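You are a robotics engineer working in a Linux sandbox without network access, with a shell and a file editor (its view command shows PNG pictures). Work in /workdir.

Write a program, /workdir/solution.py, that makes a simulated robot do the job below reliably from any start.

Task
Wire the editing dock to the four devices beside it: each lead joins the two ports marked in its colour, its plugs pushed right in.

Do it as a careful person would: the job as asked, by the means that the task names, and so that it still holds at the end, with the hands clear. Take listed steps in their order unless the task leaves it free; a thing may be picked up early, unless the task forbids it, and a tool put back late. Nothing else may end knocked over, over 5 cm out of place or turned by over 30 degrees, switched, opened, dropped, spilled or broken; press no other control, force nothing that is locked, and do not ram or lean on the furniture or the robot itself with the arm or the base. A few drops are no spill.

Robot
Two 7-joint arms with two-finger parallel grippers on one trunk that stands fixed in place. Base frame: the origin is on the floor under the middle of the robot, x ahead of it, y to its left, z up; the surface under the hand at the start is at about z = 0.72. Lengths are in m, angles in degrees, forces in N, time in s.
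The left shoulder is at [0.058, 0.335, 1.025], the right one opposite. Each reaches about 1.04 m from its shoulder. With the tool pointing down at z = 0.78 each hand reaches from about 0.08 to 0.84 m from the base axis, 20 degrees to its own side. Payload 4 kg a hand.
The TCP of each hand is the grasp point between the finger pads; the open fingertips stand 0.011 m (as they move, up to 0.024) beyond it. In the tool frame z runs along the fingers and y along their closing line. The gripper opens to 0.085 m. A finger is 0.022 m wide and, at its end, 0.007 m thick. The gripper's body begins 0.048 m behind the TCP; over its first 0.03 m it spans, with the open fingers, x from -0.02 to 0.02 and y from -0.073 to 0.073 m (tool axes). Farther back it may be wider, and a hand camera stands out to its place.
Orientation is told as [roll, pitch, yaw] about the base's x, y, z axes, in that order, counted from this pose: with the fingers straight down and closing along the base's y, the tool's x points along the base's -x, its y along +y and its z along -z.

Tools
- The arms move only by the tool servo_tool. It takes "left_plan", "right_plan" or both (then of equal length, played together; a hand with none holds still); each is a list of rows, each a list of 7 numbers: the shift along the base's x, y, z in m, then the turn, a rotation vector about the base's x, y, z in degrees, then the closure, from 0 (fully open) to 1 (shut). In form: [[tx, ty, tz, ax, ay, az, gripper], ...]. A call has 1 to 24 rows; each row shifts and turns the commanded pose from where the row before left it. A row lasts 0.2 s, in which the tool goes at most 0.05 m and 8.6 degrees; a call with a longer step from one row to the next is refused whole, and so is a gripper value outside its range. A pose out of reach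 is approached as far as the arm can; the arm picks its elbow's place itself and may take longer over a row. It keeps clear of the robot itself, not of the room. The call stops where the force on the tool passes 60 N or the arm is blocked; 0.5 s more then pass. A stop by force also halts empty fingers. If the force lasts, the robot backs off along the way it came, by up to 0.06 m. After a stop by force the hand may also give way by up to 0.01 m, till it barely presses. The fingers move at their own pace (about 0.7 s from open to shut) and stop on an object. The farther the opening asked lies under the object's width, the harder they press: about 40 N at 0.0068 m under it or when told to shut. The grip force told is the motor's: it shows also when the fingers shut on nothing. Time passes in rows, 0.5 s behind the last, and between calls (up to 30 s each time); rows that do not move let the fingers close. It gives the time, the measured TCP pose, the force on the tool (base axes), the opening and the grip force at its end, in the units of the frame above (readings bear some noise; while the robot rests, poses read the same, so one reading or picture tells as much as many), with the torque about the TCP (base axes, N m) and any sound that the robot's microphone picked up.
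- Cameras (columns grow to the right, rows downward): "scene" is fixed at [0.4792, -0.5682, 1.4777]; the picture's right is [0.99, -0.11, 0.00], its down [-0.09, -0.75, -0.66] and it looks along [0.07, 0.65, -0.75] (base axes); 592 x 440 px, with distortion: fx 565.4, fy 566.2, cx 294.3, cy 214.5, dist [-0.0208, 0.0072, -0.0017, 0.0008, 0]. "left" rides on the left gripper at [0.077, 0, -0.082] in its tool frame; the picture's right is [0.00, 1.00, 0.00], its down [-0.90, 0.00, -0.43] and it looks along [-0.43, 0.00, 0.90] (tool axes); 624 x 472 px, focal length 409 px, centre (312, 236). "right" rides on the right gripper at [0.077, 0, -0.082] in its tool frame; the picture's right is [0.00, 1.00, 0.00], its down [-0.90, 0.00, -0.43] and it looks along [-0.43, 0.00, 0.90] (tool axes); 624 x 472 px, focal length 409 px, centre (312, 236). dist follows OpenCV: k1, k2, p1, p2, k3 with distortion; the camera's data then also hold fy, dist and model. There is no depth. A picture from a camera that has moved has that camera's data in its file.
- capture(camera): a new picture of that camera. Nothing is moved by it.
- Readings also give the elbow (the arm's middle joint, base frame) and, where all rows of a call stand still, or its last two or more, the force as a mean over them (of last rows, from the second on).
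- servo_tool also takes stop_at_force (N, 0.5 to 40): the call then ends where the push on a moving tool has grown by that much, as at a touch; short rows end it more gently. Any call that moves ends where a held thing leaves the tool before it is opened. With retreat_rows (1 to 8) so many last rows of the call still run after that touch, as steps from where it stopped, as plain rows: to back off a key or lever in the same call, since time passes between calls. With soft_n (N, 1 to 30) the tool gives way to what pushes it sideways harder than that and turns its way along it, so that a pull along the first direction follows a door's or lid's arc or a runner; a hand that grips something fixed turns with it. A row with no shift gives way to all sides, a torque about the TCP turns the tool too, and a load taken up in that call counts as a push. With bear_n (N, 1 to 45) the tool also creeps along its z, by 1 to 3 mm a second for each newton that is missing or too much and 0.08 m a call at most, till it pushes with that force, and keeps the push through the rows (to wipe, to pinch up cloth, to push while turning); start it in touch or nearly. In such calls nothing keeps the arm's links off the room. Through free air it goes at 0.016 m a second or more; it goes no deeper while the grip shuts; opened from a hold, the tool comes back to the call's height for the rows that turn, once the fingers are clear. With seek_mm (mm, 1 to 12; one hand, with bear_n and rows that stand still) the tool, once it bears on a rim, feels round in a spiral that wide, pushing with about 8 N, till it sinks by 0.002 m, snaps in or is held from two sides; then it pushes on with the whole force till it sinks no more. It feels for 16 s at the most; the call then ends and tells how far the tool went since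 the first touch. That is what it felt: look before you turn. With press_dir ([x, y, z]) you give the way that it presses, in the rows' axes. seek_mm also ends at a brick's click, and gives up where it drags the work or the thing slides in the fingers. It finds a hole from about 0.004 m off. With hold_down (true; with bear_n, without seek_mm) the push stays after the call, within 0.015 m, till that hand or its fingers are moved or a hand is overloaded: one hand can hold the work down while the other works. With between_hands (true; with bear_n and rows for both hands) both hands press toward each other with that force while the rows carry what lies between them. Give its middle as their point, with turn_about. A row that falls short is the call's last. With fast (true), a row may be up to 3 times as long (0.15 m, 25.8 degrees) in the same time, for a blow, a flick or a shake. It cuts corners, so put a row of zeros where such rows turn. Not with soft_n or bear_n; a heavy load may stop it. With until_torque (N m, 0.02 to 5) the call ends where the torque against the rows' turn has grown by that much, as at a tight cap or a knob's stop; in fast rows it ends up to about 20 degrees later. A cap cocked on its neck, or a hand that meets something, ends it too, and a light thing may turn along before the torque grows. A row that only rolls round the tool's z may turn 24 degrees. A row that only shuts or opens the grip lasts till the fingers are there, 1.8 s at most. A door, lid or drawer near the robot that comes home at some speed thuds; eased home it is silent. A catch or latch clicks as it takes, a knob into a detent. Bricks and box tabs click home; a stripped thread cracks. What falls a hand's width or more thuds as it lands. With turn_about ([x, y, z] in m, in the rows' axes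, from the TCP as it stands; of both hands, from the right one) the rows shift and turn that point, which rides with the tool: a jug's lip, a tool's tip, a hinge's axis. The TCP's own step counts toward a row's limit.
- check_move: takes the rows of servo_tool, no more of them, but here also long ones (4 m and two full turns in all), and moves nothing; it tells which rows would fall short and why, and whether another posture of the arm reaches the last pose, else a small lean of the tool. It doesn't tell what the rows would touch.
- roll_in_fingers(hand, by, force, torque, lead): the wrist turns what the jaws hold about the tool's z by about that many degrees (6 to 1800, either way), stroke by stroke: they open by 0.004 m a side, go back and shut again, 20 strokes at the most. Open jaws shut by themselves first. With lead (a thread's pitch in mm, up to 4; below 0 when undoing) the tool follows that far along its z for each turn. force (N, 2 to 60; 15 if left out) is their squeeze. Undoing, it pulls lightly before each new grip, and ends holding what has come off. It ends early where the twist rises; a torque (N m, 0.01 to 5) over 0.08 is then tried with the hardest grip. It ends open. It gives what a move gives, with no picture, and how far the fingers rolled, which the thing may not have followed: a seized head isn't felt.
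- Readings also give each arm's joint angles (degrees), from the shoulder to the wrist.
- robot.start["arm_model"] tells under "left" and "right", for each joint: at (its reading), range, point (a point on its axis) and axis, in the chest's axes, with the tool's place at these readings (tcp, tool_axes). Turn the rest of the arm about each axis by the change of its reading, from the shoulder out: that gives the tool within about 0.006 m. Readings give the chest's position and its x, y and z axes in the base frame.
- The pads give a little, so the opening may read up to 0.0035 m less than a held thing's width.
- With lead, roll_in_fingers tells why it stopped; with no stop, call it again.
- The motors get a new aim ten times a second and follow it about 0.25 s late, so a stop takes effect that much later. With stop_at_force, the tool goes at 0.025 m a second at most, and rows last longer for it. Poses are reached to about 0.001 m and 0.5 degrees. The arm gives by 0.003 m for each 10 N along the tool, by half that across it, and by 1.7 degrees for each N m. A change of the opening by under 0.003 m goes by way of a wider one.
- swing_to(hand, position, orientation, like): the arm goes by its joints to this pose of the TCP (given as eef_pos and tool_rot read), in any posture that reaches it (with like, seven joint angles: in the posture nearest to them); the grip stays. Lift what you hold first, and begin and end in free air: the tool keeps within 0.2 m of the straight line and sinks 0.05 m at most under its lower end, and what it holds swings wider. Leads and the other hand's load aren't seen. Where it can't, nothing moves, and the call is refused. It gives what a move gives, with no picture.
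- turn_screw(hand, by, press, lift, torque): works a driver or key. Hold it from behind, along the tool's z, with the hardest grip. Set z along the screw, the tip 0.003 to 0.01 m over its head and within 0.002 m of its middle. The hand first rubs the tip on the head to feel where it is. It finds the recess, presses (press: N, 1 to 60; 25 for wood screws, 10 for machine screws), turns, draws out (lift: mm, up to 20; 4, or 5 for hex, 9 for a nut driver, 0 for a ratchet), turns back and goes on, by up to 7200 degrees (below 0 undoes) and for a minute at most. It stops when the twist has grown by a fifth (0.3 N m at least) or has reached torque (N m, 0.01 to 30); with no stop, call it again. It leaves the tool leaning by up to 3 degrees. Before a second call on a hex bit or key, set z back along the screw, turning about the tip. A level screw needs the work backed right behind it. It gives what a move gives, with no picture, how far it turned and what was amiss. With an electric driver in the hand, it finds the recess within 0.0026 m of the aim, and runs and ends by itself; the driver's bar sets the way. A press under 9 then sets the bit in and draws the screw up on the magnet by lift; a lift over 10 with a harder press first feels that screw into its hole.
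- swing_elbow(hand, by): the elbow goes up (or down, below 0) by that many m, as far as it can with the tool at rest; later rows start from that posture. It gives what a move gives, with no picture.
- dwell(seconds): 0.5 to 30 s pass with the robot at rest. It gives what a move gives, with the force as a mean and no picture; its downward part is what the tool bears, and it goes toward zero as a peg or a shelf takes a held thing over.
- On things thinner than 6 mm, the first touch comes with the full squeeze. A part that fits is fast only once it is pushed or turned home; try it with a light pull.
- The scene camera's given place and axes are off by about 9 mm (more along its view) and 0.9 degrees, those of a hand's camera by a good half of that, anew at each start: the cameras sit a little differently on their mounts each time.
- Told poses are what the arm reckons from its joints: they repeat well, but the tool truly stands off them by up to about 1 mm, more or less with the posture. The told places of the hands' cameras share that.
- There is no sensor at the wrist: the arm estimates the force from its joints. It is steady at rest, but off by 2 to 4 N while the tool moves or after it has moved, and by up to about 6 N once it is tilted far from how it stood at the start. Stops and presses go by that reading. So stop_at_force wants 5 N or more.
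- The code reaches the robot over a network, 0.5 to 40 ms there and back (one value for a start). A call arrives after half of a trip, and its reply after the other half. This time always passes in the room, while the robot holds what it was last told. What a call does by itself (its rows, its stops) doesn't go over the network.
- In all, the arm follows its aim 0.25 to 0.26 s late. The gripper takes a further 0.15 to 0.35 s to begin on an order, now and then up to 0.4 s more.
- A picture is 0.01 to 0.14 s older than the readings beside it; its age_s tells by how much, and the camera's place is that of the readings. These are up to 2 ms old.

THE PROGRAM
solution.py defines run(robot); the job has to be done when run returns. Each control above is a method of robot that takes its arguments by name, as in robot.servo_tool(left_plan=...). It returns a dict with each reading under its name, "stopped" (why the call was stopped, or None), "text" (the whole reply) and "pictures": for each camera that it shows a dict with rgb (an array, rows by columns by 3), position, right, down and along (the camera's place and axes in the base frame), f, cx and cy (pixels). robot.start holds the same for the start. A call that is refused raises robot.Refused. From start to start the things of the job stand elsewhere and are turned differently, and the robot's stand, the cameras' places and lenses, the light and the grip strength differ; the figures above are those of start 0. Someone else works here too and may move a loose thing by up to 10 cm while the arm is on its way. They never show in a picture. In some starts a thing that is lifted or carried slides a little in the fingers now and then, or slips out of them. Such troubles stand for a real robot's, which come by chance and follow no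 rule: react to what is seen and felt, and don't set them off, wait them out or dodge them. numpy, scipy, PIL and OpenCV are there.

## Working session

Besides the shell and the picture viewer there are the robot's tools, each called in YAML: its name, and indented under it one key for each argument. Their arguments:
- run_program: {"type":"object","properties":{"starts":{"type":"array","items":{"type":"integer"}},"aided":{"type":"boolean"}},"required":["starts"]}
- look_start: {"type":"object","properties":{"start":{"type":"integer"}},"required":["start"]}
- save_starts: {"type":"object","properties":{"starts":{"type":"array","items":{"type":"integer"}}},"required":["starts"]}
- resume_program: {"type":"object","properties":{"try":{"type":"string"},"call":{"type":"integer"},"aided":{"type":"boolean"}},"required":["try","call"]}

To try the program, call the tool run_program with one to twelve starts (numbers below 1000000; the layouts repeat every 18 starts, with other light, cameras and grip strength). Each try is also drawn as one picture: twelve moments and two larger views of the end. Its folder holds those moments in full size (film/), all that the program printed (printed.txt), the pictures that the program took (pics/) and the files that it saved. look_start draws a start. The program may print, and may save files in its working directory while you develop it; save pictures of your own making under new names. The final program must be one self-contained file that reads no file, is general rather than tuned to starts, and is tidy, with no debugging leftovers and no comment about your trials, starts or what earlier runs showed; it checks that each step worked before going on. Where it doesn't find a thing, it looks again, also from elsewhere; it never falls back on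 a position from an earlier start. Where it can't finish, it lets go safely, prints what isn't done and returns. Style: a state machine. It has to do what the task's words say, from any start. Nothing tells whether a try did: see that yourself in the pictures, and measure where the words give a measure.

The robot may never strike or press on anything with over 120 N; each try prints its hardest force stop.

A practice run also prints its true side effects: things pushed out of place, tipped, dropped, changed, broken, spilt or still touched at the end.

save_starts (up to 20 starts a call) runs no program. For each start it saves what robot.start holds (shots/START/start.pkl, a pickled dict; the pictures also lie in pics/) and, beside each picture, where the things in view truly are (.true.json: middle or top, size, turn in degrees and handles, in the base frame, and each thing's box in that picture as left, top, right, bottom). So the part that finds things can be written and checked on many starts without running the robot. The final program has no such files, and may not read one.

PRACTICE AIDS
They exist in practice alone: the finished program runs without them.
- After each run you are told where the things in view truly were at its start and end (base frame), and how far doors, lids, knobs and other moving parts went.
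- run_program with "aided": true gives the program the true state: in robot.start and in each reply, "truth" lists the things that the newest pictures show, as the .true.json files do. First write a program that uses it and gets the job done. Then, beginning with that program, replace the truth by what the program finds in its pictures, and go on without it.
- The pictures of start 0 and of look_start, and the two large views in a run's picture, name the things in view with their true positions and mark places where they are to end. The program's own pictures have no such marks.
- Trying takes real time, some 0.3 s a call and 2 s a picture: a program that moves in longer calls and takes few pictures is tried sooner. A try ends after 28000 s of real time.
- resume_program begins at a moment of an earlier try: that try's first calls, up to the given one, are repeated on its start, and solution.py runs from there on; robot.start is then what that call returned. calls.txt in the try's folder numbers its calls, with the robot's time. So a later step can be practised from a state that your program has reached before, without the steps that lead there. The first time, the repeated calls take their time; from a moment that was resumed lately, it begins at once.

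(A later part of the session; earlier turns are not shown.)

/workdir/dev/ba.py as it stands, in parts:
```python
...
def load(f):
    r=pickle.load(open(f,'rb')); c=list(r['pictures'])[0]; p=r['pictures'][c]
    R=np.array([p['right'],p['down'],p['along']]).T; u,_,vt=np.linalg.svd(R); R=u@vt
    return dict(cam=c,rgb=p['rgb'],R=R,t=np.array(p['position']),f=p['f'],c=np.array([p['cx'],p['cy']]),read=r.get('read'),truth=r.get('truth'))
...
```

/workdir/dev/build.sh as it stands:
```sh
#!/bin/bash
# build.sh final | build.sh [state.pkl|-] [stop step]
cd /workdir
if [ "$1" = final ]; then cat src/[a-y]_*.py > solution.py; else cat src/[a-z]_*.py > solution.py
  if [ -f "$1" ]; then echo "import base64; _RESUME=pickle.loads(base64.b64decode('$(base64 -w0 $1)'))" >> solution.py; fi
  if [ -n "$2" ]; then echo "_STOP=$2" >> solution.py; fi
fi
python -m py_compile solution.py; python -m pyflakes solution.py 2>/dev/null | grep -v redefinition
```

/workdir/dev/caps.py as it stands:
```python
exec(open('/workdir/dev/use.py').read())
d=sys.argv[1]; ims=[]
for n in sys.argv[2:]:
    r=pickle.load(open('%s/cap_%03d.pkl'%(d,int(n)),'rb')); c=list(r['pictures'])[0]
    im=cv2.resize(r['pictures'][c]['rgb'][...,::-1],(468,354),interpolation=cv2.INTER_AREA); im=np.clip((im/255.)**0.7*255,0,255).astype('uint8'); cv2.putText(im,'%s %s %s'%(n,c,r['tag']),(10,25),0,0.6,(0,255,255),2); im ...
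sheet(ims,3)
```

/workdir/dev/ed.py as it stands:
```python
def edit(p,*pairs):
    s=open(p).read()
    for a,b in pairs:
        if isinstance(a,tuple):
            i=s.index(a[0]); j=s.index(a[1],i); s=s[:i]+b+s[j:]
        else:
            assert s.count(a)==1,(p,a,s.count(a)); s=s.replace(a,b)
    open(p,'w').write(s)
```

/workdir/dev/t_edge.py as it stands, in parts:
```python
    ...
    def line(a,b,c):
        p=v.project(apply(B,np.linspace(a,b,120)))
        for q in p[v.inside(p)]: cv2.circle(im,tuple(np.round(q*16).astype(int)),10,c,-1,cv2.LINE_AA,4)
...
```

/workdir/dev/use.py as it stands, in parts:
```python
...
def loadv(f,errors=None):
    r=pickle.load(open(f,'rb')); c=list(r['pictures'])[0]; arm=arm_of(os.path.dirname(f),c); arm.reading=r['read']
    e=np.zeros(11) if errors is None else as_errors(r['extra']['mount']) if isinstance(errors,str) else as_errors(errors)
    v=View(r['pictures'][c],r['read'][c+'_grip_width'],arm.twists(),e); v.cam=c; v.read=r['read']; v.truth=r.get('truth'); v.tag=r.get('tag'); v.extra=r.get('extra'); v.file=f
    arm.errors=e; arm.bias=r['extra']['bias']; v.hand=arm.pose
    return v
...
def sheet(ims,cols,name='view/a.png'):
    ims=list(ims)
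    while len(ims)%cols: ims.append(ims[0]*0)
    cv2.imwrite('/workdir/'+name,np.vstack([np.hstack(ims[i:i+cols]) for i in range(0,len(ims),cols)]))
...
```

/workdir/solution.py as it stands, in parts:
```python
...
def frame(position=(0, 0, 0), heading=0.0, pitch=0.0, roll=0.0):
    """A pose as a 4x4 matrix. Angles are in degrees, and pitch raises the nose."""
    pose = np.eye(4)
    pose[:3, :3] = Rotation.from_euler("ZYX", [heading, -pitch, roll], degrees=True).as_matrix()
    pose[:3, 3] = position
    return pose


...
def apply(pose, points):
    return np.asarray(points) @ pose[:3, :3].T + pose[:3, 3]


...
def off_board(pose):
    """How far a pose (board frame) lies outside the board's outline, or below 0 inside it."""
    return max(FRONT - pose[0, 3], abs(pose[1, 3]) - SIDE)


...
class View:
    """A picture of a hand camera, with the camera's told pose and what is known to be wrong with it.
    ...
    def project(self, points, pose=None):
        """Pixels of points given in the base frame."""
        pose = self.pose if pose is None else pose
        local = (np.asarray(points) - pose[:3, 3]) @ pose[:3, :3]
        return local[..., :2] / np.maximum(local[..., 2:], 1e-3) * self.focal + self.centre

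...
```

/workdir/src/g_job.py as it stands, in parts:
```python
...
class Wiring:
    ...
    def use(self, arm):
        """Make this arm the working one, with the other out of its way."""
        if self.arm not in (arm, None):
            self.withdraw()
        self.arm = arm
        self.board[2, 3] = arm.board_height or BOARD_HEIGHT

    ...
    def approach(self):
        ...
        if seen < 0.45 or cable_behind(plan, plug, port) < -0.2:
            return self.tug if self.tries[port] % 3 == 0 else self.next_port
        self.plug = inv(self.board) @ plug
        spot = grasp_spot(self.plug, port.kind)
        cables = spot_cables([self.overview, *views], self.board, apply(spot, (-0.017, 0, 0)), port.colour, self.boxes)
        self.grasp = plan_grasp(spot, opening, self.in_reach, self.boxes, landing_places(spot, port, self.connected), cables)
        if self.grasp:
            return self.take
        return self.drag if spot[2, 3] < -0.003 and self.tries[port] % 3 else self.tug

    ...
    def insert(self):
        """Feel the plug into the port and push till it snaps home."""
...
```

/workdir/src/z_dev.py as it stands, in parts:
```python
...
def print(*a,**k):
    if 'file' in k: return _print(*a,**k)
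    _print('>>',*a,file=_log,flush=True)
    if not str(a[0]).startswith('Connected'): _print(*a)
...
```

```bash
cd /workdir; grep -v -E "^   (fit|board)" runs/054_start8013/log.txt | cut -c1-200 | head -120; grep -E "fit .* 2 seen" runs/054_start8013/log.txt
```

```text
next_port right t=539 c=370 
===== dock (blue) try 2
find_plug right t=539 c=370 
   pic 1 right
   pic 2 right
   pic 3 left
   pic 4 left
approach left t=561 c=383 
   pic 5 right
   pic 6 right
drag right t=573 c=390 
   call 394 right F [-2.3 -1.3  8. ] w 0.0  []
next_port right t=583 c=395 
===== dock (blue) try 3
find_plug right t=583 c=395 
   pic 7 right
   pic 8 right
   pic 9 left
   pic 10 left
approach left t=605 c=409 
   pic 11 right
   pic 12 right
tug right t=618 c=416 
sweep right t=618 c=416 
>> The plug for the dock (blue) lies where the hand has no room.
next_port right t=618 c=416 
===== dock (blue) try 4
find_plug right t=618 c=416 
   pic 13 right
   pic 14 right
   pic 15 left
   pic 16 left
approach left t=643 c=430 
   pic 17 right
   pic 18 right
drag right t=656 c=437 
   call 442 right F [1.5 0.2 5.2] w 0.0  []
next_port right t=664 c=443 
===== card reader try 1
find_plug right t=664 c=443 
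   pic 19 left
   pic 20 left
   pic 21 right
   pic 22 right
approach right t=688 c=457 
   pic 23 left
   pic 24 left
drag left t=700 c=464 
   call 468 left F [-0.6 -1.1  6.6] w 0.0  []
   call 469 left F [2.8 1.8 8.8] w 0.0  []
next_port left t=710 c=470 
===== card reader try 2
find_plug left t=710 c=470 
   pic 25 left
   pic 26 left
   pic 27 right
   pic 28 right
approach right t=731 c=484 
   pic 29 left
   pic 30 left
take left t=744 c=491 slide 0 aside 0 tilt 15 roll 0 [ -51  -73 -162]
   call 493 left F [-1.6  3.6  1.7] w 0.0216 stopped in row 8 (left hand): the force on the tool changed by as much as was asked; the commanded pose now lies on the row's line, as far along as th []
>> take: stopped in row 8 (left hand): the force on the tool changed by as much as was asked; the commanded pose now lies on the row's line, as far along as the tool got
recover left t=748 c=493 
let_go left t=748 c=493 w 0.0216 at [-212.   160.4    1.5] [90.9 14.9 -0.1]
next_port left t=751 c=495 
===== card reader try 3
find_plug left t=751 c=495 
   pic 31 left
   pic 32 left
   pic 33 right
   pic 34 right
approach right t=770 c=508 
   pic 35 left
   pic 36 left
take left t=781 c=515 slide 0 aside 0 tilt 15 roll 0 [ -49  -71 -159]
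   call 517 left F [-2.8  0.3  8.3] w 0.0224  []
   call 518 left F [-3.3  0.   7.1] w 0.0224  []
   call 519 left F [-3.2  0.6  4.8] w 0.0139  []
carry left t=788 c=519 w 0.0139 held [15.5 -0.  -5.9] [  0.  -16.    0.5] dev [ 1.2 -0.  -1.1] [ 0.  -0.3  0.2]
aim left t=789 c=520  [ -47  -67 -161]
   pic 37 left
insert left t=794 c=523 w 0.0139 held [15.2  0.7 -5.7] [ -0.2 -15.7  -0.7] [-61 -55 -76]
   call 527 left F [-3.4  2.8  1.3] w 0.0139 stopped in row 3 (left hand): it sank and bears again, or is held from two sides; the commanded pose is now the measured one ['the left tool went since the
release left t=800 c=527 plug at [-1.2  0.1 -0.1] [-0.2 -0.9  0.6] stretch 0.571
   pic 38 left
>> Connected: card reader.
next_port left t=807 c=533 
inspect left t=807 c=533 
   pic 39 left
   pic 40 left
>> The plug has come loose from the dock (white).
   pic 41 right
next_port right t=822 c=546 
check_port right t=822 c=546 
   pic 42 right
===== dock (white) try 2
find_plug right t=826 c=549 
   pic 43 left
   pic 44 left
   pic 45 right
   pic 46 right
   pic 47 left
   pic 48 left
   pic 49 right
>> No free plug was seen for the dock (white).
next_port right t=868 c=574 
check_port right t=868 c=574 
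   pic 50 right
===== dock (white) try 3
find_plug right t=873 c=577 
   pic 51 left
   pic 52 left
   call 585 left F [-2.4  3.   3.4] w 0.0852  []
   pic 53 right
   pic 54 right
   pic 55 left
   pic 56 left
   pic 57 right
>> No free plug was seen for the dock (white).
   fit blue USB-A 2 seen 0.92 at [-198.7 -289.6   -7.7] [-88.4  -1.9  -0.3] moved [ 0.5  0.5 -1.2] [-0.2 -0.6 -0.7] 
   fit blue USB-A 2 seen 1.00 at [-209.3 -289.9   -7. ] [-89.5  -1.2  -0.5] moved [ 0.1  0.5 -0.5] [ 0.2  0.1 -1. ] 
   fit blue USB-A 2 seen 1.00 at [-209.9 -289.7   -6.7] [-89.7  -0.8  -0.2] moved [ 0.3  0.3 -0.1] [-0.1  0.6 -0.7] 
   fit blue USB-C 2 seen 0.70 at [-201.   180.9   -7. ] [87.  -0.6  0.8] moved [-0.5  1.6 -0.5] [ 0.2 -0.5  1. ] 
   fit blue USB-C 2 seen 0.73 at [-211.6  180.1   -6.4] [91.1 -1.3  0.4] moved [-0.4  0.7  0.2] [-1.1 -1.2  0.3] 
   fit blue USB-C 2 seen 0.85 at [-211.3  179.8   -6.4] [90.4 -1.4  1.1] moved [-0.8  1.5  0.3] [ 0.7 -1.2  1.2] 
```

```bash
cd /workdir; python dev/caps.py runs/054_start8013 10 11 12 28 29 30; python - <<'E'
exec(open('/workdir/dev/use.py').read())
for l in open('runs/054_start8013/calls.txt').read().split('\n')[388:398]: print(l[:260])
E
```

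```text
389 573.3 s dwell
390 573.3 s capture
391 575.0 s servo_tool
392 576.4 s servo_tool
393 577.5 s servo_tool
394 580.6 s servo_tool
395 582.9 s servo_tool
396 583.6 s servo_tool
397 586.8 s servo_tool
398 587.8 s dwell
```

View /workdir/view/a.png

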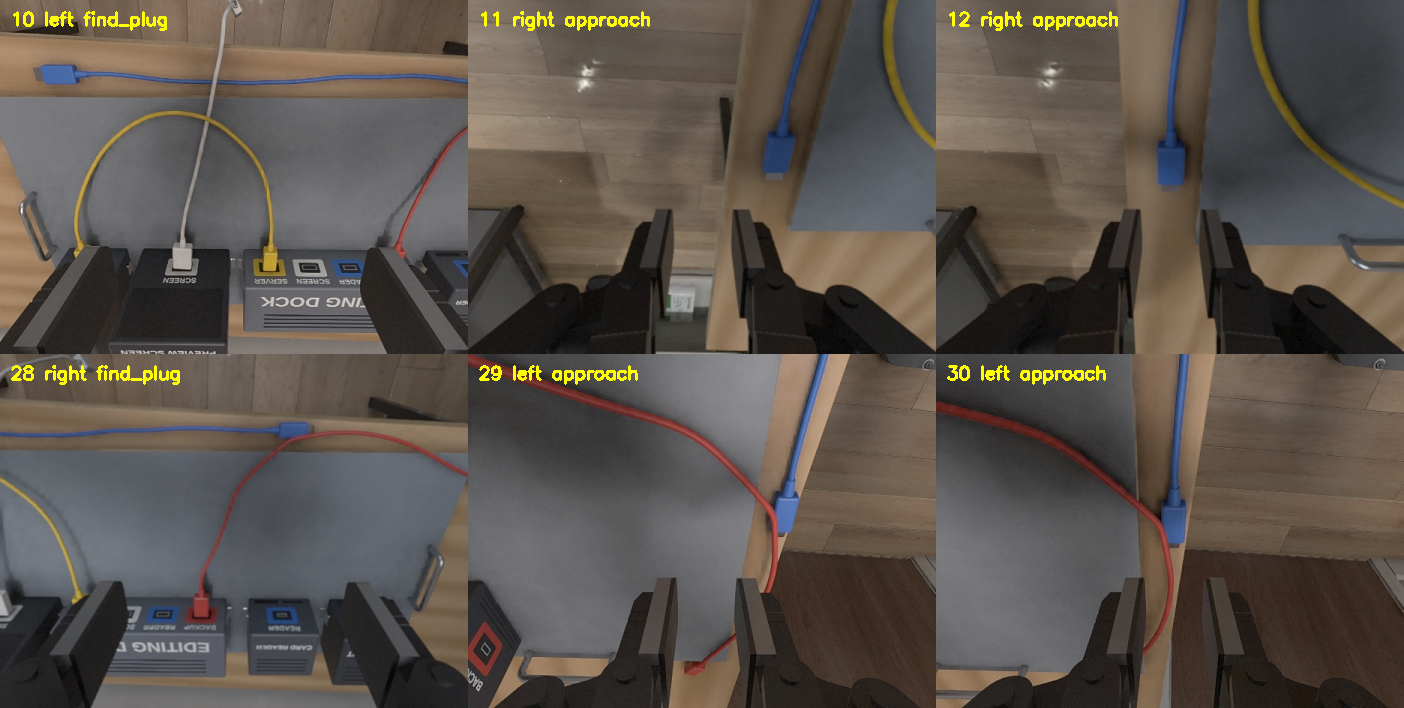

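```bash
cd /workdir; python - <<'E'
import sys; sys.path.insert(0,'dev')
from ed import edit
edit('src/g_job.py',("return self.drag if spot[2, 3] < -0.003 and self.tries[port] % 3 else self.tug","return self.drag if spot[2, 3] < -0.003 and off_board(spot) < 0.025 else self.tug"))
E
bash dev/build.sh; cat dev/exp_drop.py >> solution.py; python -m py_compile solution.py
```

```text
(no output)
```

run_program:
  starts: [8100,8101,8102,8103,8104,8105,8106,8107,8108,8109,8110,8111]

```text
start 8100: the program ran to its end; ended at 552 s after 394 calls; force stops 0; side effects: none; picture: runs/055_start8100/film.png
truly, at the start (base frame, m): red lead middle [0.64, 0.059, 0.733]; red plug middle [0.652, -0.162, 0.736], turned -177.0 degrees; red plug middle [0.628, 0.277, 0.735], turned 3.0 degrees; blue lead middle [0.568, 0.055, 0.733]; blue plug middle [0.58, -0.165, 0.736], turned -177.0 degrees; blue plug middle [0.556, 0.273, 0.735], turned 3.0 degrees; white lead middle [0.679, 0.0, 0.734]; white plug middle [0.667, 0.218, 0.736], turned 3.0 degrees; white plug middle [0.691, -0.219, 0.736], turned -177.0 degrees; yellow lead middle [0.607, -0.004, 0.734]; yellow plug middle [0.595, 0.218, 0.737], turned 3.0 degrees; yellow plug middle [0.62, -0.226, 0.737], turned -177.0 degrees; dock board middle [0.684, 0.03, 0.788], turned -87.0 degrees
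truly, at the end (base frame, m): red lead middle [0.592, 0.205, 0.747]; red plug middle [0.704, 0.101, 0.763], turned -87.0 degrees; red plug middle [0.693, 0.306, 0.762], turned -87.0 degrees; blue lead middle [0.591, 0.121, 0.745]; blue plug middle [0.707, 0.055, 0.763], turned -87.0 degrees; blue plug middle [0.699, 0.199, 0.763], turned -87.0 degrees; white lead middle [0.6, -0.063, 0.746]; white plug middle [0.708, 0.008, 0.763], turned -87.0 degrees; white plug middle [0.716, -0.14, 0.763], turned -87.0 degrees; yellow lead middle [0.612, -0.148, 0.747]; yellow plug middle [0.715, -0.039, 0.763], turned -87.0 degrees; yellow plug middle [0.727, -0.251, 0.763], turned -87.0 degrees
INJECT drop picture server row 9 of 19
INJECT drop backup unit row 1 of 33
INJECT drop dock (blue) row 4 of 30
aim: stopped in row 3 (left hand): the held thing left the tool; the commanded pose is now the measured one
All four leads are connected.

start 8101: the program ran to its end; ended at 896 s after 614 calls; force stops 0; side effects: blue lead a on the floor; blue lead b on the floor; picture: runs/055_start8101/film.png
truly, at the start (base frame, m): red lead middle [0.409, 0.47, 0.733]; red plug middle [0.567, 0.316, 0.736], turned -134.0 degrees; red plug middle [0.253, 0.622, 0.735], turned 46.0 degrees; blue lead middle [0.359, 0.418, 0.733]; blue plug middle [0.517, 0.265, 0.736], turned -134.0 degrees; blue plug middle [0.202, 0.57, 0.735], turned 46.0 degrees; white lead middle [0.478, 0.453, 0.734]; white plug middle [0.321, 0.605, 0.736], turned 46.0 degrees; white plug middle [0.635, 0.301, 0.736], turned -134.0 degrees; yellow lead middle [0.428, 0.402, 0.734]; yellow plug middle [0.268, 0.557, 0.737], turned 46.0 degrees; yellow plug middle [0.588, 0.247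, 0.737], turned -134.0 degrees; dock board middle [0.461, 0.478, 0.788], turned -44.0 degrees
truly, at the end (base frame, m): red lead middle [0.277, 0.542, 0.746]; red plug middle [0.427, 0.545, 0.763], turned -44.0 degrees; red plug middle [0.28, 0.687, 0.763], turned -44.0 degrees; white lead middle [0.465, 0.351, 0.746]; white plug middle [0.494, 0.479, 0.763], turned -45.0 degrees; white plug middle [0.601, 0.375, 0.763], turned -44.0 degrees; yellow lead middle [0.53, 0.298, 0.747]; yellow plug middle [0.531, 0.449, 0.763], turned -44.0 degrees; yellow plug middle [0.683, 0.301, 0.763], turned -44.0 degrees; dock board middle [0.461, 0.479, 0.788], turned -44.0 degrees
INJECT drop dock (white) row 4 of 20
INJECT drop picture server row 7 of 18
INJECT drop dock (blue) row 8 of 30
No free plug was seen for the dock (blue).
No free plug was seen for the dock (blue).
No free plug was seen for the dock (blue).
No free plug was seen for the dock (blue).
No free plug was seen for the card reader.
No free plug was seen for the card reader.
No free plug was seen for the card reader.
No free plug was seen for the card reader.
No free plug was seen for the card reader.
No free plug was seen for the dock (blue).
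No free plug was seen for the dock (blue).
No free plug was seen for the dock (blue).
No free plug was seen for the card reader.
No free plug was seen for the card reader.
No free plug was seen for the card reader.
Not done: no plug in the card reader, dock (blue).

start 8102: the program ran to its end; ended at 578 s after 393 calls; force stops 0; side effects: none; picture: runs/055_start8102/film.png
truly, at the start (base frame, m): red lead middle [0.643, -0.02, 0.733]; red plug middle [0.643, -0.241, 0.736], turned -180.0 degrees; red plug middle [0.642, 0.198, 0.735], turned 0.0 degrees; blue lead middle [0.571, -0.02, 0.733]; blue plug middle [0.571, -0.241, 0.736], turned -180.0 degrees; blue plug middle [0.57, 0.198, 0.735], turned 0.0 degrees; white lead middle [0.679, -0.081, 0.734]; white plug middle [0.679, 0.138, 0.736], turned 0.0 degrees; white plug middle [0.679, -0.299, 0.736], turned -180.0 degrees; yellow lead middle [0.607, -0.081, 0.734]; yellow plug middle [0.607, 0.141, 0.737], turned 0.0 degrees; yellow plug middle [0.607, -0.304, 0.737], turned -180.0 degrees; dock board middle [0.685, -0.051, 0.788], turned -90.0 degrees
truly, at the end (base frame, m): red lead middle [0.603, 0.128, 0.747]; red plug middle [0.709, 0.019, 0.763], turned -90.0 degrees; red plug middle [0.709, 0.224, 0.762], turned -90.0 degrees; blue lead middle [0.597, 0.045, 0.745]; blue plug middle [0.709, -0.027, 0.763], turned -90.0 degrees; blue plug middle [0.709, 0.117, 0.763], turned -90.0 degrees; white lead middle [0.597, -0.142, 0.745]; white plug middle [0.708, -0.074, 0.762], turned -90.0 degrees; white plug middle [0.709, -0.223, 0.763], turned -90.0 degrees; yellow lead middle [0.604, -0.224, 0.747]; yellow plug middle [0.713, -0.121, 0.763], turned -90.0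 degrees; yellow plug middle [0.713, -0.334, 0.763], turned -90.0 degrees
INJECT drop backup unit row 23 of 33
INJECT drop dock (red) row 2 of 15
INJECT drop card reader row 5 of 11
All four leads are connected.

start 8103: the program ran to its end; ended at 546 s after 390 calls; force stops 0; side effects: none; picture: runs/055_start8103/film.png
truly, at the start (base frame, m): red lead middle [0.634, 0.065, 0.733]; red plug middle [0.644, -0.155, 0.736], turned -177.0 degrees; red plug middle [0.624, 0.283, 0.735], turned 3.0 degrees; blue lead middle [0.562, 0.062, 0.733]; blue plug middle [0.572, -0.158, 0.736], turned -177.0 degrees; blue plug middle [0.552, 0.28, 0.735], turned 3.0 degrees; white lead middle [0.672, 0.006, 0.734]; white plug middle [0.663, 0.224, 0.736], turned 3.0 degrees; white plug middle [0.682, -0.212, 0.736], turned -177.0 degrees; yellow lead middle [0.601, 0.003, 0.734]; yellow plug middle [0.59, 0.225, 0.737], turned 3.0 degrees; yellow plug middle [0.611, -0.219, 0.737], turned -177.0 degrees; dock board middle [0.677, 0.036, 0.788], turned -87.0 degrees
truly, at the end (base frame, m): red lead middle [0.587, 0.212, 0.747]; red plug middle [0.699, 0.108, 0.763], turned -87.0 degrees; red plug middle [0.689, 0.312, 0.762], turned -88.0 degrees; blue lead middle [0.585, 0.129, 0.746]; blue plug middle [0.701, 0.061, 0.763], turned -87.0 degrees; blue plug middle [0.694, 0.205, 0.763], turned -88.0 degrees; white lead middle [0.593, -0.058, 0.745]; white plug middle [0.702, 0.014, 0.763], turned -88.0 degrees; white plug middle [0.708, -0.135, 0.762], turned -87.0 degrees; yellow lead middle [0.604, -0.14, 0.746]; yellow plug middle [0.708, -0.033, 0.763], turned -87.0 degrees; yellow plug middle [0.717, -0.245, 0.763], turned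 -87.0 degrees
INJECT drop dock (white) row 9 of 20
INJECT drop backup unit row 7 of 33
INJECT drop card reader row 5 of 10
All four leads are connected.

start 8104: the program ran to its end; ended at 1054 s after 704 calls; force stops 0; side effects: blue lead a on the floor; blue lead b on the floor; picture: runs/055_start8104/film.png
truly, at the start (base frame, m): red lead middle [0.646, 0.086, 0.733]; red plug middle [0.636, -0.134, 0.736], turned 177.0 degrees; red plug middle [0.656, 0.304, 0.735], turned -3.0 degrees; blue lead middle [0.574, 0.09, 0.733]; blue plug middle [0.564, -0.131, 0.736], turned 177.0 degrees; blue plug middle [0.584, 0.308, 0.735], turned -3.0 degrees; white lead middle [0.679, 0.024, 0.734]; white plug middle [0.689, 0.242, 0.736], turned -3.0 degrees; white plug middle [0.669, -0.195, 0.736], turned 177.0 degrees; yellow lead middle [0.607, 0.027, 0.734]; yellow plug middle [0.617, 0.249, 0.737], turned -3.0 degrees; yellow plug middle [0.597, -0.195, 0.737], turned 177.0 degrees; dock board middle [0.686, 0.053, 0.788], turned -93.0 degrees
truly, at the end (base frame, m): red lead middle [0.613, 0.235, 0.746]; red plug middle [0.714, 0.122, 0.762], turned -93.0 degrees; red plug middle [0.724, 0.327, 0.763], turned -93.0 degrees; blue lead middle [0.41, 0.138, 0.003]; blue plug middle [0.442, 0.256, 0.005], turned -160.0 degrees; blue plug middle [0.336, 0.242, 0.004], turned 176.0 degrees; white lead middle [0.594, -0.033, 0.746]; white plug middle [0.709, 0.029, 0.763], turned -93.0 degrees; white plug middle [0.702, -0.119, 0.763], turned -93.0 degrees; yellow lead middle [0.597, -0.116, 0.746]; yellow plug middle [0.711, -0.018, 0.763], turned -93.0 degrees; yellow plug middle [0.701, -0.231, 0.763], turned -93.0 degrees
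INJECT drop backup unit row 13 of 33
INJECT drop dock (red) row 3 of 15
INJECT drop dock (blue) row 14 of 30
No free plug was seen for the dock (blue).
No free plug was seen for the dock (blue).
No free plug was seen for the dock (blue).
No free plug was seen for the dock (blue).
No free plug was seen for the card reader.
No free plug was seen for the card reader.
No free plug was seen for the card reader.
No free plug was seen for the card reader.
No free plug was seen for the card reader.
No free plug was seen for the dock (blue).
No free plug was seen for the dock (blue).
No free plug was seen for the dock (blue).
No free plug was seen for the card reader.
No free plug was seen for the card reader.
No free plug was seen for the card reader.
Not done: no plug in the card reader, dock (blue).

start 8105: the program ran to its end; ended at 1070 s after 726 calls; force stops 0; side effects: red lead a on the floor; red lead b on the floor; picture: runs/055_start8105/film.png
truly, at the start (base frame, m): red lead middle [0.427, 0.453, 0.733]; red plug middle [0.584, 0.298, 0.736], turned -135.0 degrees; red plug middle [0.273, 0.607, 0.735], turned 45.0 degrees; blue lead middle [0.377, 0.402, 0.733]; blue plug middle [0.533, 0.247, 0.736], turned -135.0 degrees; blue plug middle [0.222, 0.556, 0.735], turned 45.0 degrees; white lead middle [0.496, 0.436, 0.734]; white plug middle [0.341, 0.59, 0.736], turned 45.0 degrees; white plug middle [0.651, 0.282, 0.736], turned -135.0 degrees; yellow lead middle [0.445, 0.385, 0.734]; yellow plug middle [0.287, 0.542, 0.737], turned 45.0 degrees; yellow plug middle [0.603, 0.228, 0.737], turned -135.0 degrees; dock board middle [0.479, 0.461, 0.788], turned -45.0 degrees
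truly, at the end (base frame, m): red lead middle [0.312, 0.29, 0.004]; red plug middle [0.478, 0.158, 0.007], turned 179.0 degrees; blue lead middle [0.366, 0.366, 0.679]; blue plug middle [0.48, 0.495, 0.763], turned -45.0 degrees; blue plug middle [0.327, 0.32, 0.496], turned 140.0 degrees; white lead middle [0.481, 0.335, 0.746]; white plug middle [0.512, 0.461, 0.763], turned -45.0 degrees; white plug middle [0.618, 0.357, 0.763], turned -45.0 degrees; yellow lead middle [0.545, 0.282, 0.747]; yellow plug middle [0.548, 0.431, 0.763], turned -45.0 degrees; yellow plug middle [0.699, 0.281, 0.763], turned -45.0 degrees; dock board middle [0.479, 0.461, 0.788], turned -45.0 degrees
INJECT drop picture server row 13 of 18
INJECT drop backup unit row 27 of 33
No free plug was seen for the backup unit.
No free plug was seen for the backup unit.
No free plug was seen for the backup unit.
No free plug was seen for the backup unit.
No free plug was seen for the dock (red).
No free plug was seen for the dock (red).
No free plug was seen for the dock (red).
No free plug was seen for the dock (red).
No free plug was seen for the dock (red).
No free plug was seen for the card reader.
No free plug was seen for the card reader.
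No free plug was seen for the card reader.
No free plug was seen for the card reader.
No free plug was seen for the card reader.
No free plug was seen for the backup unit.
No free plug was seen for the backup unit.
No free plug was seen for the backup unit.
No free plug was seen for the dock (red).
No free plug was seen for the dock (red).
No free plug was seen for the dock (red).
No free plug was seen for the card reader.
No free plug was seen for the card reader.
No free plug was seen for the card reader.
Not done: no plug in the backup unit, card reader, dock (red).

start 8106: the program ran to its end; ended at 549 s after 388 calls; force stops 0; side effects: none; picture: runs/055_start8106/film.png
truly, at the start (base frame, m): red lead middle [0.627, -0.002, 0.733]; red plug middle [0.636, -0.223, 0.736], turned -178.0 degrees; red plug middle [0.618, 0.216, 0.735], turned 2.0 degrees; blue lead middle [0.555, -0.005, 0.733]; blue plug middle [0.564, -0.226, 0.736], turned -178.0 degrees; blue plug middle [0.547, 0.213, 0.735], turned 2.0 degrees; white lead middle [0.666, -0.062, 0.734]; white plug middle [0.657, 0.156, 0.736], turned 2.0 degrees; white plug middle [0.674, -0.28, 0.736], turned -178.0 degrees; yellow lead middle [0.594, -0.065, 0.734]; yellow plug middle [0.585, 0.158, 0.737], turned 2.0 degrees; yellow plug middle [0.602, -0.287, 0.737], turned -178.0 degrees; dock board middle [0.67, -0.032, 0.788], turned -88.0 degrees
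truly, at the end (base frame, m): red lead middle [0.581, 0.145, 0.747]; red plug middle [0.692, 0.04, 0.762], turned -88.0 degrees; red plug middle [0.684, 0.244, 0.763], turned -88.0 degrees; blue lead middle [0.578, 0.061, 0.745]; blue plug middle [0.694, -0.007, 0.763], turned -88.0 degrees; blue plug middle [0.688, 0.137, 0.763], turned -87.0 degrees; white lead middle [0.586, -0.125, 0.746]; white plug middle [0.695, -0.054, 0.763], turned -88.0 degrees; white plug middle [0.701, -0.202, 0.763], turned -88.0 degrees; yellow lead middle [0.596, -0.208, 0.747]; yellow plug middle [0.701, -0.101, 0.763], turned -88.0 degrees; yellow plug middle [0.709, -0.313, 0.763], turned -88.0 degrees
INJECT drop preview screen row 3 of 16
INJECT drop picture server row 8 of 18
INJECT drop backup unit row 13 of 33
All four leads are connected.

start 8107: the program ran to its end; ended at 1058 s after 698 calls; force stops 0; side effects: blue lead a on the floor; blue lead b on the floor; picture: runs/055_start8107/film.png
truly, at the start (base frame, m): red lead middle [0.644, 0.058, 0.733]; red plug middle [0.635, -0.162, 0.736], turned 178.0 degrees; red plug middle [0.654, 0.276, 0.735], turned -2.0 degrees; blue lead middle [0.573, 0.061, 0.733]; blue plug middle [0.563, -0.159, 0.736], turned 178.0 degrees; blue plug middle [0.582, 0.279, 0.735], turned -2.0 degrees; white lead middle [0.678, -0.004, 0.734]; white plug middle [0.687, 0.214, 0.736], turned -2.0 degrees; white plug middle [0.669, -0.222, 0.736], turned 178.0 degrees; yellow lead middle [0.606, -0.001, 0.734]; yellow plug middle [0.615, 0.221, 0.737], turned -2.0 degrees; yellow plug middle [0.597, -0.223, 0.737], turned 178.0 degrees; dock board middle [0.685, 0.026, 0.788], turned -92.0 degrees
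truly, at the end (base frame, m): red lead middle [0.611, 0.206, 0.746]; red plug middle [0.713, 0.095, 0.763], turned -92.0 degrees; blue lead middle [0.423, 0.136, 0.003]; blue plug middle [0.592, 0.235, 0.005], turned -43.0 degrees; blue plug middle [0.285, 0.214, 0.005], turned 18.0 degrees; white lead middle [0.592, -0.064, 0.746]; white plug middle [0.708, 0.001, 0.763], turned -93.0 degrees; white plug middle [0.701, -0.147, 0.763], turned -92.0 degrees; yellow lead middle [0.597, -0.146, 0.747]; yellow plug middle [0.71, -0.046, 0.763], turned -92.0 degrees; yellow plug middle [0.701, -0.258, 0.763], turned -92.0 degrees
INJECT drop dock (white) row 10 of 20
INJECT drop dock (red) row 6 of 15
INJECT drop dock (blue) row 9 of 30
No free plug was seen for the dock (blue).
No free plug was seen for the dock (blue).
No free plug was seen for the dock (blue).
No free plug was seen for the dock (blue).
No free plug was seen for the card reader.
No free plug was seen for the card reader.
No free plug was seen for the card reader.
No free plug was seen for the card reader.
No free plug was seen for the card reader.
No free plug was seen for the dock (blue).
No free plug was seen for the dock (blue).
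No free plug was seen for the dock (blue).
No free plug was seen for the card reader.
No free plug was seen for the card reader.
No free plug was seen for the card reader.
Not done: no plug in the card reader, dock (blue).

start 8108: the program ran to its end; ended at 1283 s after 860 calls; force stops 0; side effects: red lead a on the floor; red lead b on the floor; picture: runs/055_start8108/film.png
truly, at the start (base frame, m): red lead middle [0.631, -0.015, 0.733]; red plug middle [0.636, -0.235, 0.736], turned -179.0 degrees; red plug middle [0.626, 0.203, 0.735], turned 1.0 degrees; blue lead middle [0.559, -0.016, 0.733]; blue plug middle [0.564, -0.237, 0.736], turned -179.0 degrees; blue plug middle [0.554, 0.202, 0.735], turned 1.0 degrees; white lead middle [0.668, -0.075, 0.734]; white plug middle [0.663, 0.143, 0.736], turned 1.0 degrees; white plug middle [0.673, -0.293, 0.736], turned -179.0 degrees; yellow lead middle [0.596, -0.077, 0.734]; yellow plug middle [0.591, 0.146, 0.737], turned 1.0 degrees; yellow plug middle [0.601, -0.299, 0.737], turned -179.0 degrees; dock board middle [0.674, -0.045, 0.788], turned -89.0 degrees
truly, at the end (base frame, m): red lead middle [0.445, 0.018, 0.003]; red plug middle [0.341, 0.209, 0.005], turned -144.0 degrees; red plug middle [0.507, -0.19, 0.004], turned 13.0 degrees; blue lead middle [0.524, -0.028, 0.69]; blue plug middle [0.698, -0.021, 0.763], turned -89.0 degrees; blue plug middle [0.463, -0.026, 0.507], turned 75.0 degrees; white lead middle [0.587, -0.138, 0.746]; white plug middle [0.698, -0.068, 0.763], turned -89.0 degrees; white plug middle [0.701, -0.216, 0.763], turned -89.0 degrees; yellow lead middle [0.597, -0.22, 0.747]; yellow plug middle [0.703, -0.115, 0.763], turned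 -89.0 degrees; yellow plug middle [0.707, -0.327, 0.763], turned -89.0 degrees
INJECT drop dock (white) row 11 of 20
INJECT drop preview screen row 10 of 16
INJECT drop backup unit row 26 of 33
No free plug was seen for the backup unit.
No free plug was seen for the backup unit.
No free plug was seen for the backup unit.
No free plug was seen for the backup unit.
No free plug was seen for the dock (red).
No free plug was seen for the dock (red).
No free plug was seen for the dock (red).
No free plug was seen for the dock (red).
No free plug was seen for the dock (red).
drag: the pose is out of reach
No free plug was seen for the backup unit.
No free plug was seen for the backup unit.
No free plug was seen for the backup unit.
No free plug was seen for the dock (red).
No free plug was seen for the dock (red).
No free plug was seen for the dock (red).
drag: the pose is out of reach
Not done: no plug in the backup unit, card reader, dock (red).

start 8109: the program ran to its end; ended at 745 s after 512 calls; force stops 0; side effects: none; picture: runs/055_start8109/film.png
truly, at the start (base frame, m): red lead middle [0.641, 0.004, 0.733]; red plug middle [0.638, -0.216, 0.736], turned 179.0 degrees; red plug middle [0.643, 0.222, 0.735], turned -1.0 degrees; blue lead middle [0.569, 0.005, 0.733]; blue plug middle [0.566, -0.216, 0.736], turned 179.0 degrees; blue plug middle [0.571, 0.223, 0.735], turned -1.0 degrees; white lead middle [0.676, -0.057, 0.734]; white plug middle [0.678, 0.161, 0.736], turned -1.0 degrees; white plug middle [0.674, -0.276, 0.736], turned 179.0 degrees; yellow lead middle [0.604, -0.056, 0.734]; yellow plug middle [0.606, 0.166, 0.737], turned -1.0 degrees; yellow plug middle [0.602, -0.279, 0.737], turned 179.0 degrees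; dock board middle [0.682, -0.027, 0.788], turned -91.0 degrees
truly, at the end (base frame, m): red lead middle [0.602, 0.151, 0.746]; red plug middle [0.707, 0.043, 0.763], turned -91.0 degrees; red plug middle [0.709, 0.248, 0.762], turned -91.0 degrees; blue lead middle [0.607, 0.037, 0.746]; blue plug middle [0.707, -0.004, 0.763], turned -90.0 degrees; blue plug middle [0.708, 0.14, 0.763], turned -90.0 degrees; white lead middle [0.595, -0.113, 0.743]; white plug middle [0.706, -0.051, 0.763], turned -91.0 degrees; white plug middle [0.704, -0.199, 0.762], turned -91.0 degrees; yellow lead middle [0.616, -0.161, 0.747]; yellow plug middle [0.622, -0.106, 0.743], turned 81.0 degrees; yellow plug middle [0.707, -0.31, 0.763], turned -93.0 degrees
INJECT drop dock (yellow) row 17 of 27
No free plug was seen for the dock (yellow).
No free plug was seen for the dock (yellow).
No free plug was seen for the dock (yellow).
No free plug was seen for the dock (yellow).
INJECT drop dock (blue) row 3 of 30
INJECT drop card reader row 2 of 8
The fingers missed the plug for the dock (yellow).
The fingers missed the plug for the dock (yellow).
Not done: no plug in the dock (yellow).

start 8110: the program ran to its end; ended at 1315 s after 846 calls; force stops 0; side effects: red lead a on the floor; red lead b on the floor; picture: runs/055_start8110/film.png
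truly, at the start (base frame, m): red lead middle [0.634, 0.057, 0.733]; red plug middle [0.64, -0.164, 0.736], turned -178.0 degrees; red plug middle [0.629, 0.275, 0.735], turned 1.0 degrees; blue lead middle [0.562, 0.055, 0.733]; blue plug middle [0.568, -0.165, 0.736], turned -178.0 degrees; blue plug middle [0.557, 0.273, 0.735], turned 1.0 degrees; white lead middle [0.672, -0.003, 0.734]; white plug middle [0.666, 0.215, 0.736], turned 2.0 degrees; white plug middle [0.678, -0.222, 0.736], turned -179.0 degrees; yellow lead middle [0.6, -0.005, 0.734]; yellow plug middle [0.594, 0.217, 0.737], turned 2.0 degrees; yellow plug middle [0.606, -0.228, 0.737], turned -178.0 degrees; dock board middle [0.677, 0.027, 0.788], turned -89.0 degrees
truly, at the end (base frame, m): red lead middle [0.48, 0.098, 0.003]; red plug middle [0.308, 0.234, 0.005], turned -125.0 degrees; red plug middle [0.628, -0.061, 0.004], turned 38.0 degrees; blue lead middle [0.523, 0.059, 0.685]; blue plug middle [0.701, 0.051, 0.763], turned -89.0 degrees; blue plug middle [0.458, 0.065, 0.507], turned 87.0 degrees; white lead middle [0.591, -0.064, 0.745]; white plug middle [0.701, 0.004, 0.762], turned -89.0 degrees; white plug middle [0.705, -0.144, 0.762], turned -88.0 degrees; yellow lead middle [0.601, -0.149, 0.747]; yellow plug middle [0.706, -0.043, 0.763], turned -88.0 degrees; yellow plug middle [0.712, -0.255, 0.763], turned -89.0 degrees
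INJECT drop preview screen row 4 of 16
INJECT drop backup unit row 24 of 33
No free plug was seen for the backup unit.
No free plug was seen for the backup unit.
No free plug was seen for the backup unit.
No free plug was seen for the backup unit.
No free plug was seen for the dock (red).
No free plug was seen for the dock (red).
No free plug was seen for the dock (red).
No free plug was seen for the dock (red).
No free plug was seen for the dock (red).
No free plug was seen for the card reader.
No free plug was seen for the card reader.
No free plug was seen for the card reader.
No free plug was seen for the card reader.
No free plug was seen for the card reader.
No free plug was seen for the backup unit.
No free plug was seen for the backup unit.
No free plug was seen for the backup unit.
No free plug was seen for the dock (red).
No free plug was seen for the dock (red).
No free plug was seen for the dock (red).
No free plug was seen for the card reader.
No free plug was seen for the card reader.
No free plug was seen for the card reader.
Not done: no plug in the backup unit, card reader, dock (red).

start 8111: the program ran to its end; ended at 519 s after 373 calls; force stops 0; side effects: none; picture: runs/055_start8111/film.png
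truly, at the start (base frame, m): red lead middle [0.622, -0.016, 0.733]; red plug middle [0.622, -0.237, 0.736], turned 180.0 degrees; red plug middle [0.623, 0.202, 0.735], turned 0.0 degrees; blue lead middle [0.55, -0.016, 0.733]; blue plug middle [0.55, -0.237, 0.736], turned 180.0 degrees; blue plug middle [0.551, 0.202, 0.735], turned 0.0 degrees; white lead middle [0.658, -0.077, 0.734]; white plug middle [0.659, 0.141, 0.736], turned 0.0 degrees; white plug middle [0.658, -0.296, 0.736], turned 180.0 degrees; yellow lead middle [0.586, -0.077, 0.734]; yellow plug middle [0.587, 0.145, 0.737], turned 0.0 degrees; yellow plug middle [0.586, -0.3, 0.737], turned 180.0 degrees; dock board middle [0.664, -0.047, 0.788], turned -90.0 degrees
truly, at the end (base frame, m): red lead middle [0.583, 0.132, 0.747]; red plug middle [0.689, 0.023, 0.763], turned -90.0 degrees; red plug middle [0.689, 0.228, 0.762], turned -90.0 degrees; blue lead middle [0.576, 0.049, 0.745]; blue plug middle [0.689, -0.024, 0.763], turned -90.0 degrees; blue plug middle [0.689, 0.121, 0.762], turned -90.0 degrees; white lead middle [0.576, -0.136, 0.745]; white plug middle [0.688, -0.07, 0.762], turned -91.0 degrees; white plug middle [0.688, -0.219, 0.763], turned -90.0 degrees; yellow lead middle [0.583, -0.221, 0.747]; yellow plug middle [0.692, -0.118, 0.763], turned -90.0 degrees; yellow plug middle [0.692, -0.33, 0.763], turned -90.0 degrees
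INJECT drop preview screen row 4 of 16
INJECT drop picture server row 4 of 19
INJECT drop dock (yellow) row 6 of 27
All four leads are connected.
```

```bash
cd /workdir; cp -r src dev/src_055; bash dev/build.sh final; cp solution.py dev/final_055.py; cat dev/use.py; python - <<'E'
exec(open('/workdir/dev/use.py').read())
import json,glob
ims=[]
for s in range(18):
    st=pickle.load(open('shots/%d/start.pkl'%s,'rb')); p=st['pictures']['scene']
    tj=json.load(open(glob.glob('shots/%d/**/*scene*.true.json'%s,recursive=True)[0]))
    b=[t for t in tj['things'] if t['name']=='dock board'][0]
    B=frame((*b['centre'][:2],0.731),b['yaw']+90)@frame((0.04,0,0))
    v=View(p,0,np.zeros((5,6)),np.zeros(11))
    g=np.mgrid[0.25:-0.35:-0.003,0.75:-0.75:-0.003].transpose(1,2,0)
    px=v.project(apply(B,np.dstack([g,np.full(g.shape[:2],-0.011)])))
    im=cv2.remap(v.rgb,px.astype(np.float32),None,cv2.INTER_LINEAR)[...,::-1].astype('uint8').copy()
    for y in (0.55,0.45,0.35,-0.35,-0.55): cv2.line(im,(int((0.75-y)/0.003),130),(int((0.75-y)/0.003),170),(0,255,255),1)
    cv2.line(im,(0,int(0.44/0.003)),(60,int(0.44/0.003)),(0,255,0),1)
    cv2.putText(im,str(s),(5,20),0,0.6,(0,255,255),2); ims.append(im[:200,:500])
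sheet(ims,3)
E
```

```text
import glob,pickle,json,time,sys,os
for _f in sorted(glob.glob('/workdir/src/[a-y]_*.py')): exec(compile(open(_f).read(),_f,'exec'))
np.set_printoptions(precision=4,suppress=True,linewidth=170)
class _R: pass
def arm_of(d,side):
    st=pickle.load(open(sorted(glob.glob(d+'/state*.pkl'))[0],'rb'))['start']; r=_R(); r.start=st; return Arm(r,side)
def as_errors(m):
    m=np.asarray(m)
    return m if m.ndim==1 else np.r_[m[:3,3],Rotation.from_matrix(m[:3,:3]).as_rotvec(),np.zeros(5)]
def loadv(f,errors=None):
    r=pickle.load(open(f,'rb')); c=list(r['pictures'])[0]; arm=arm_of(os.path.dirname(f),c); arm.reading=r['read']
    e=np.zeros(11) if errors is None else as_errors(r['extra']['mount']) if isinstance(errors,str) else as_errors(errors)
    v=View(r['pictures'][c],r['read'][c+'_grip_width'],arm.twists(),e); v.cam=c; v.read=r['read']; v.truth=r.get('truth'); v.tag=r.get('tag'); v.extra=r.get('extra'); v.file=f
    arm.errors=e; arm.bias=r['extra']['bias']; v.hand=arm.pose
    return v
def loadp(d,n,opening=0.085,errors=np.zeros(11)):
    f=glob.glob('%s/pics/%03d_*.png'%(d,n))[0]; p=json.load(open(f[:-3]+'json')); p['rgb']=cv2.imread(f)[...,::-1].copy()
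    return View(p,opening,np.zeros((5,6)),errors)
def disp(v,g=0.7): return np.ascontiguousarray(np.clip((v.rgb[...,::-1]/255.)**g*255,0,255).astype('uint8'))
def sheet(ims,cols,name='view/a.png'):
    ims=list(ims)
    while len(ims)%cols: ims.append(ims[0]*0)
    cv2.imwrite('/workdir/'+name,np.vstack([np.hstack(ims[i:i+cols]) for i in range(0,len(ims),cols)]))
KINDS={17:USB_A,14:USB_C,21:HDMI,15:RJ45}
def true_plugs(truth):
    out=[]
    for t in truth or []:
        if 'plug' in t['name']:
            k=KINDS[round(t['size'][0]*1000)]
            out.append((t['name'].split()[0],k,frame(t['centre'],t['yaw']+90)@frame((t['size'][2]/2-k.tip,0,0)),t['tilt']))
    return out
def draw_plug(im,v,P,k,col=(0,255,0),s=1,o=(0,0)):
    pts=np.concatenate(plug_outline(v,P,k))[:,0]
    for q in (v.project(apply(P,pts))+0.5-o)*s-0.5: cv2.circle(im,tuple(np.round(q*16).astype(int)),12,col,-1,cv2.LINE_AA,4)
def crop_plug(v,P,k,r=70,s=2,extra=()):
    c=v.project(apply(P,[-k.length/2,0,0])).astype(int); o=np.clip(c-r,0,[624-2*r,472-2*r])
    im=cv2.resize(disp(v)[o[1]:o[1]+2*r,o[0]:o[0]+2*r],None,fx=s,fy=s,interpolation=cv2.INTER_CUBIC)
    for Q in extra: draw_plug(im,v,Q,k,(255,0,255),s,o)
    draw_plug(im,v,P,k,(0,255,0),s,o); return im
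def rel(A,B):
    D=inv(A)@B; return '%s %s'%((D[:3,3]*1e3).round(1),angles(D).round(1))Traceback (most recent call last):
  File "<stdin>", line 7, in <module>
IndexError: list index out of range
```

View /workdir/view/a.png

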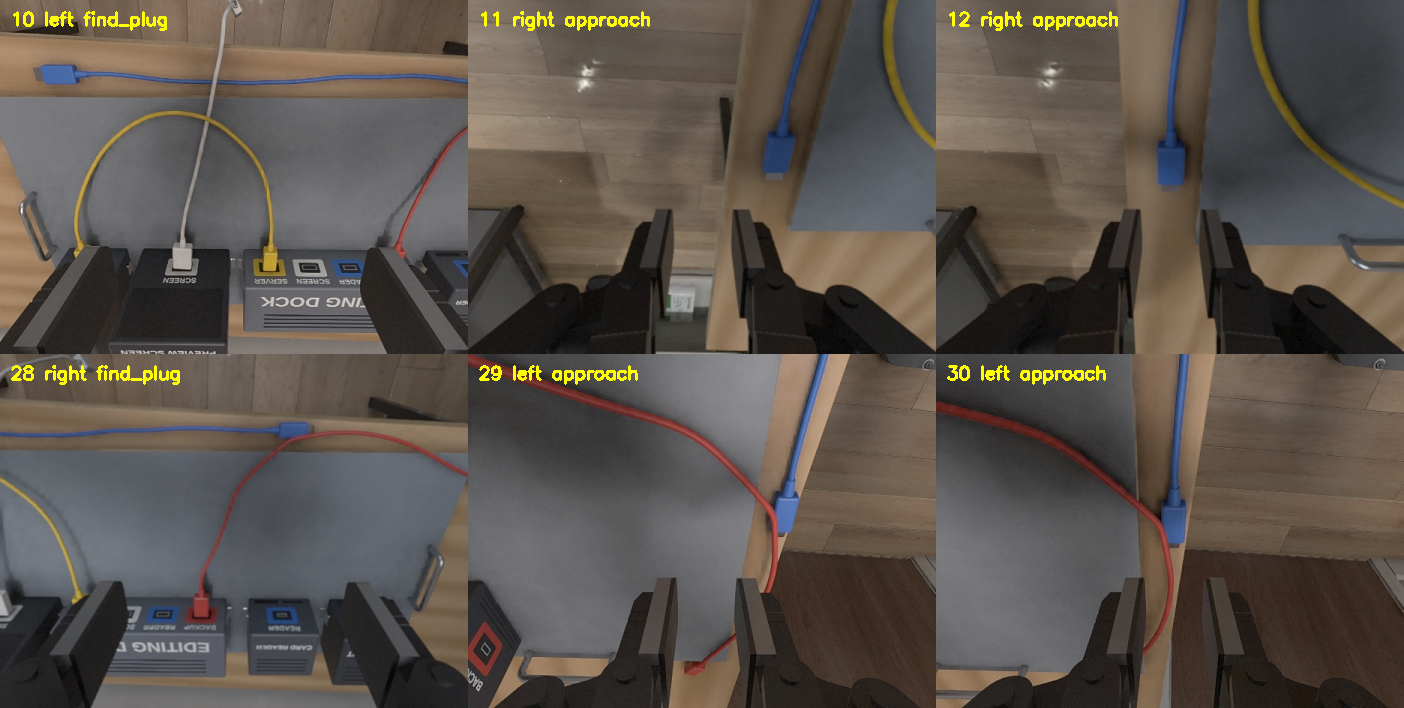

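```bash
cd /workdir; python - <<'E'
exec(open('/workdir/dev/use.py').read())
import json,glob
ims=[]
for s in range(18):
    st=pickle.load(open('shots/%d/start.pkl'%s,'rb')); p=st['pictures']['scene']
    bs=[t for f in glob.glob('shots/%d/**/*.true.json'%s,recursive=True) for t in json.load(open(f))['things'] if t['name']=='dock board']
    if not bs: print(s,'none'); continue
    b=bs[0]
    B=frame((*b['centre'][:2],0.731),b['yaw']+90)@frame((0.04,0,0))
    v=View(p,0,np.zeros((5,6)),np.zeros(11))
    g=np.mgrid[0.25:-0.35:-0.003,0.75:-0.75:-0.003].transpose(1,2,0)
    px=v.project(apply(B,np.dstack([g,np.full(g.shape[:2],-0.011)])))
    im=cv2.remap(v.rgb,px.astype(np.float32),None,cv2.INTER_LINEAR)[...,::-1].astype('uint8').copy()
    for y in (0.55,0.45,0.35,-0.35,-0.55): cv2.line(im,(int((0.75-y)/0.003),130),(int((0.75-y)/0.003),170),(0,255,255),1)
    cv2.line(im,(0,int(0.44/0.003)),(60,int(0.44/0.003)),(0,255,0),1)
    cv2.putText(im,str(s),(5,20),0,0.6,(0,255,255),2); ims.append(im[:200,:500])
sheet(ims,3)
E
```

```text
2 none
4 none
```

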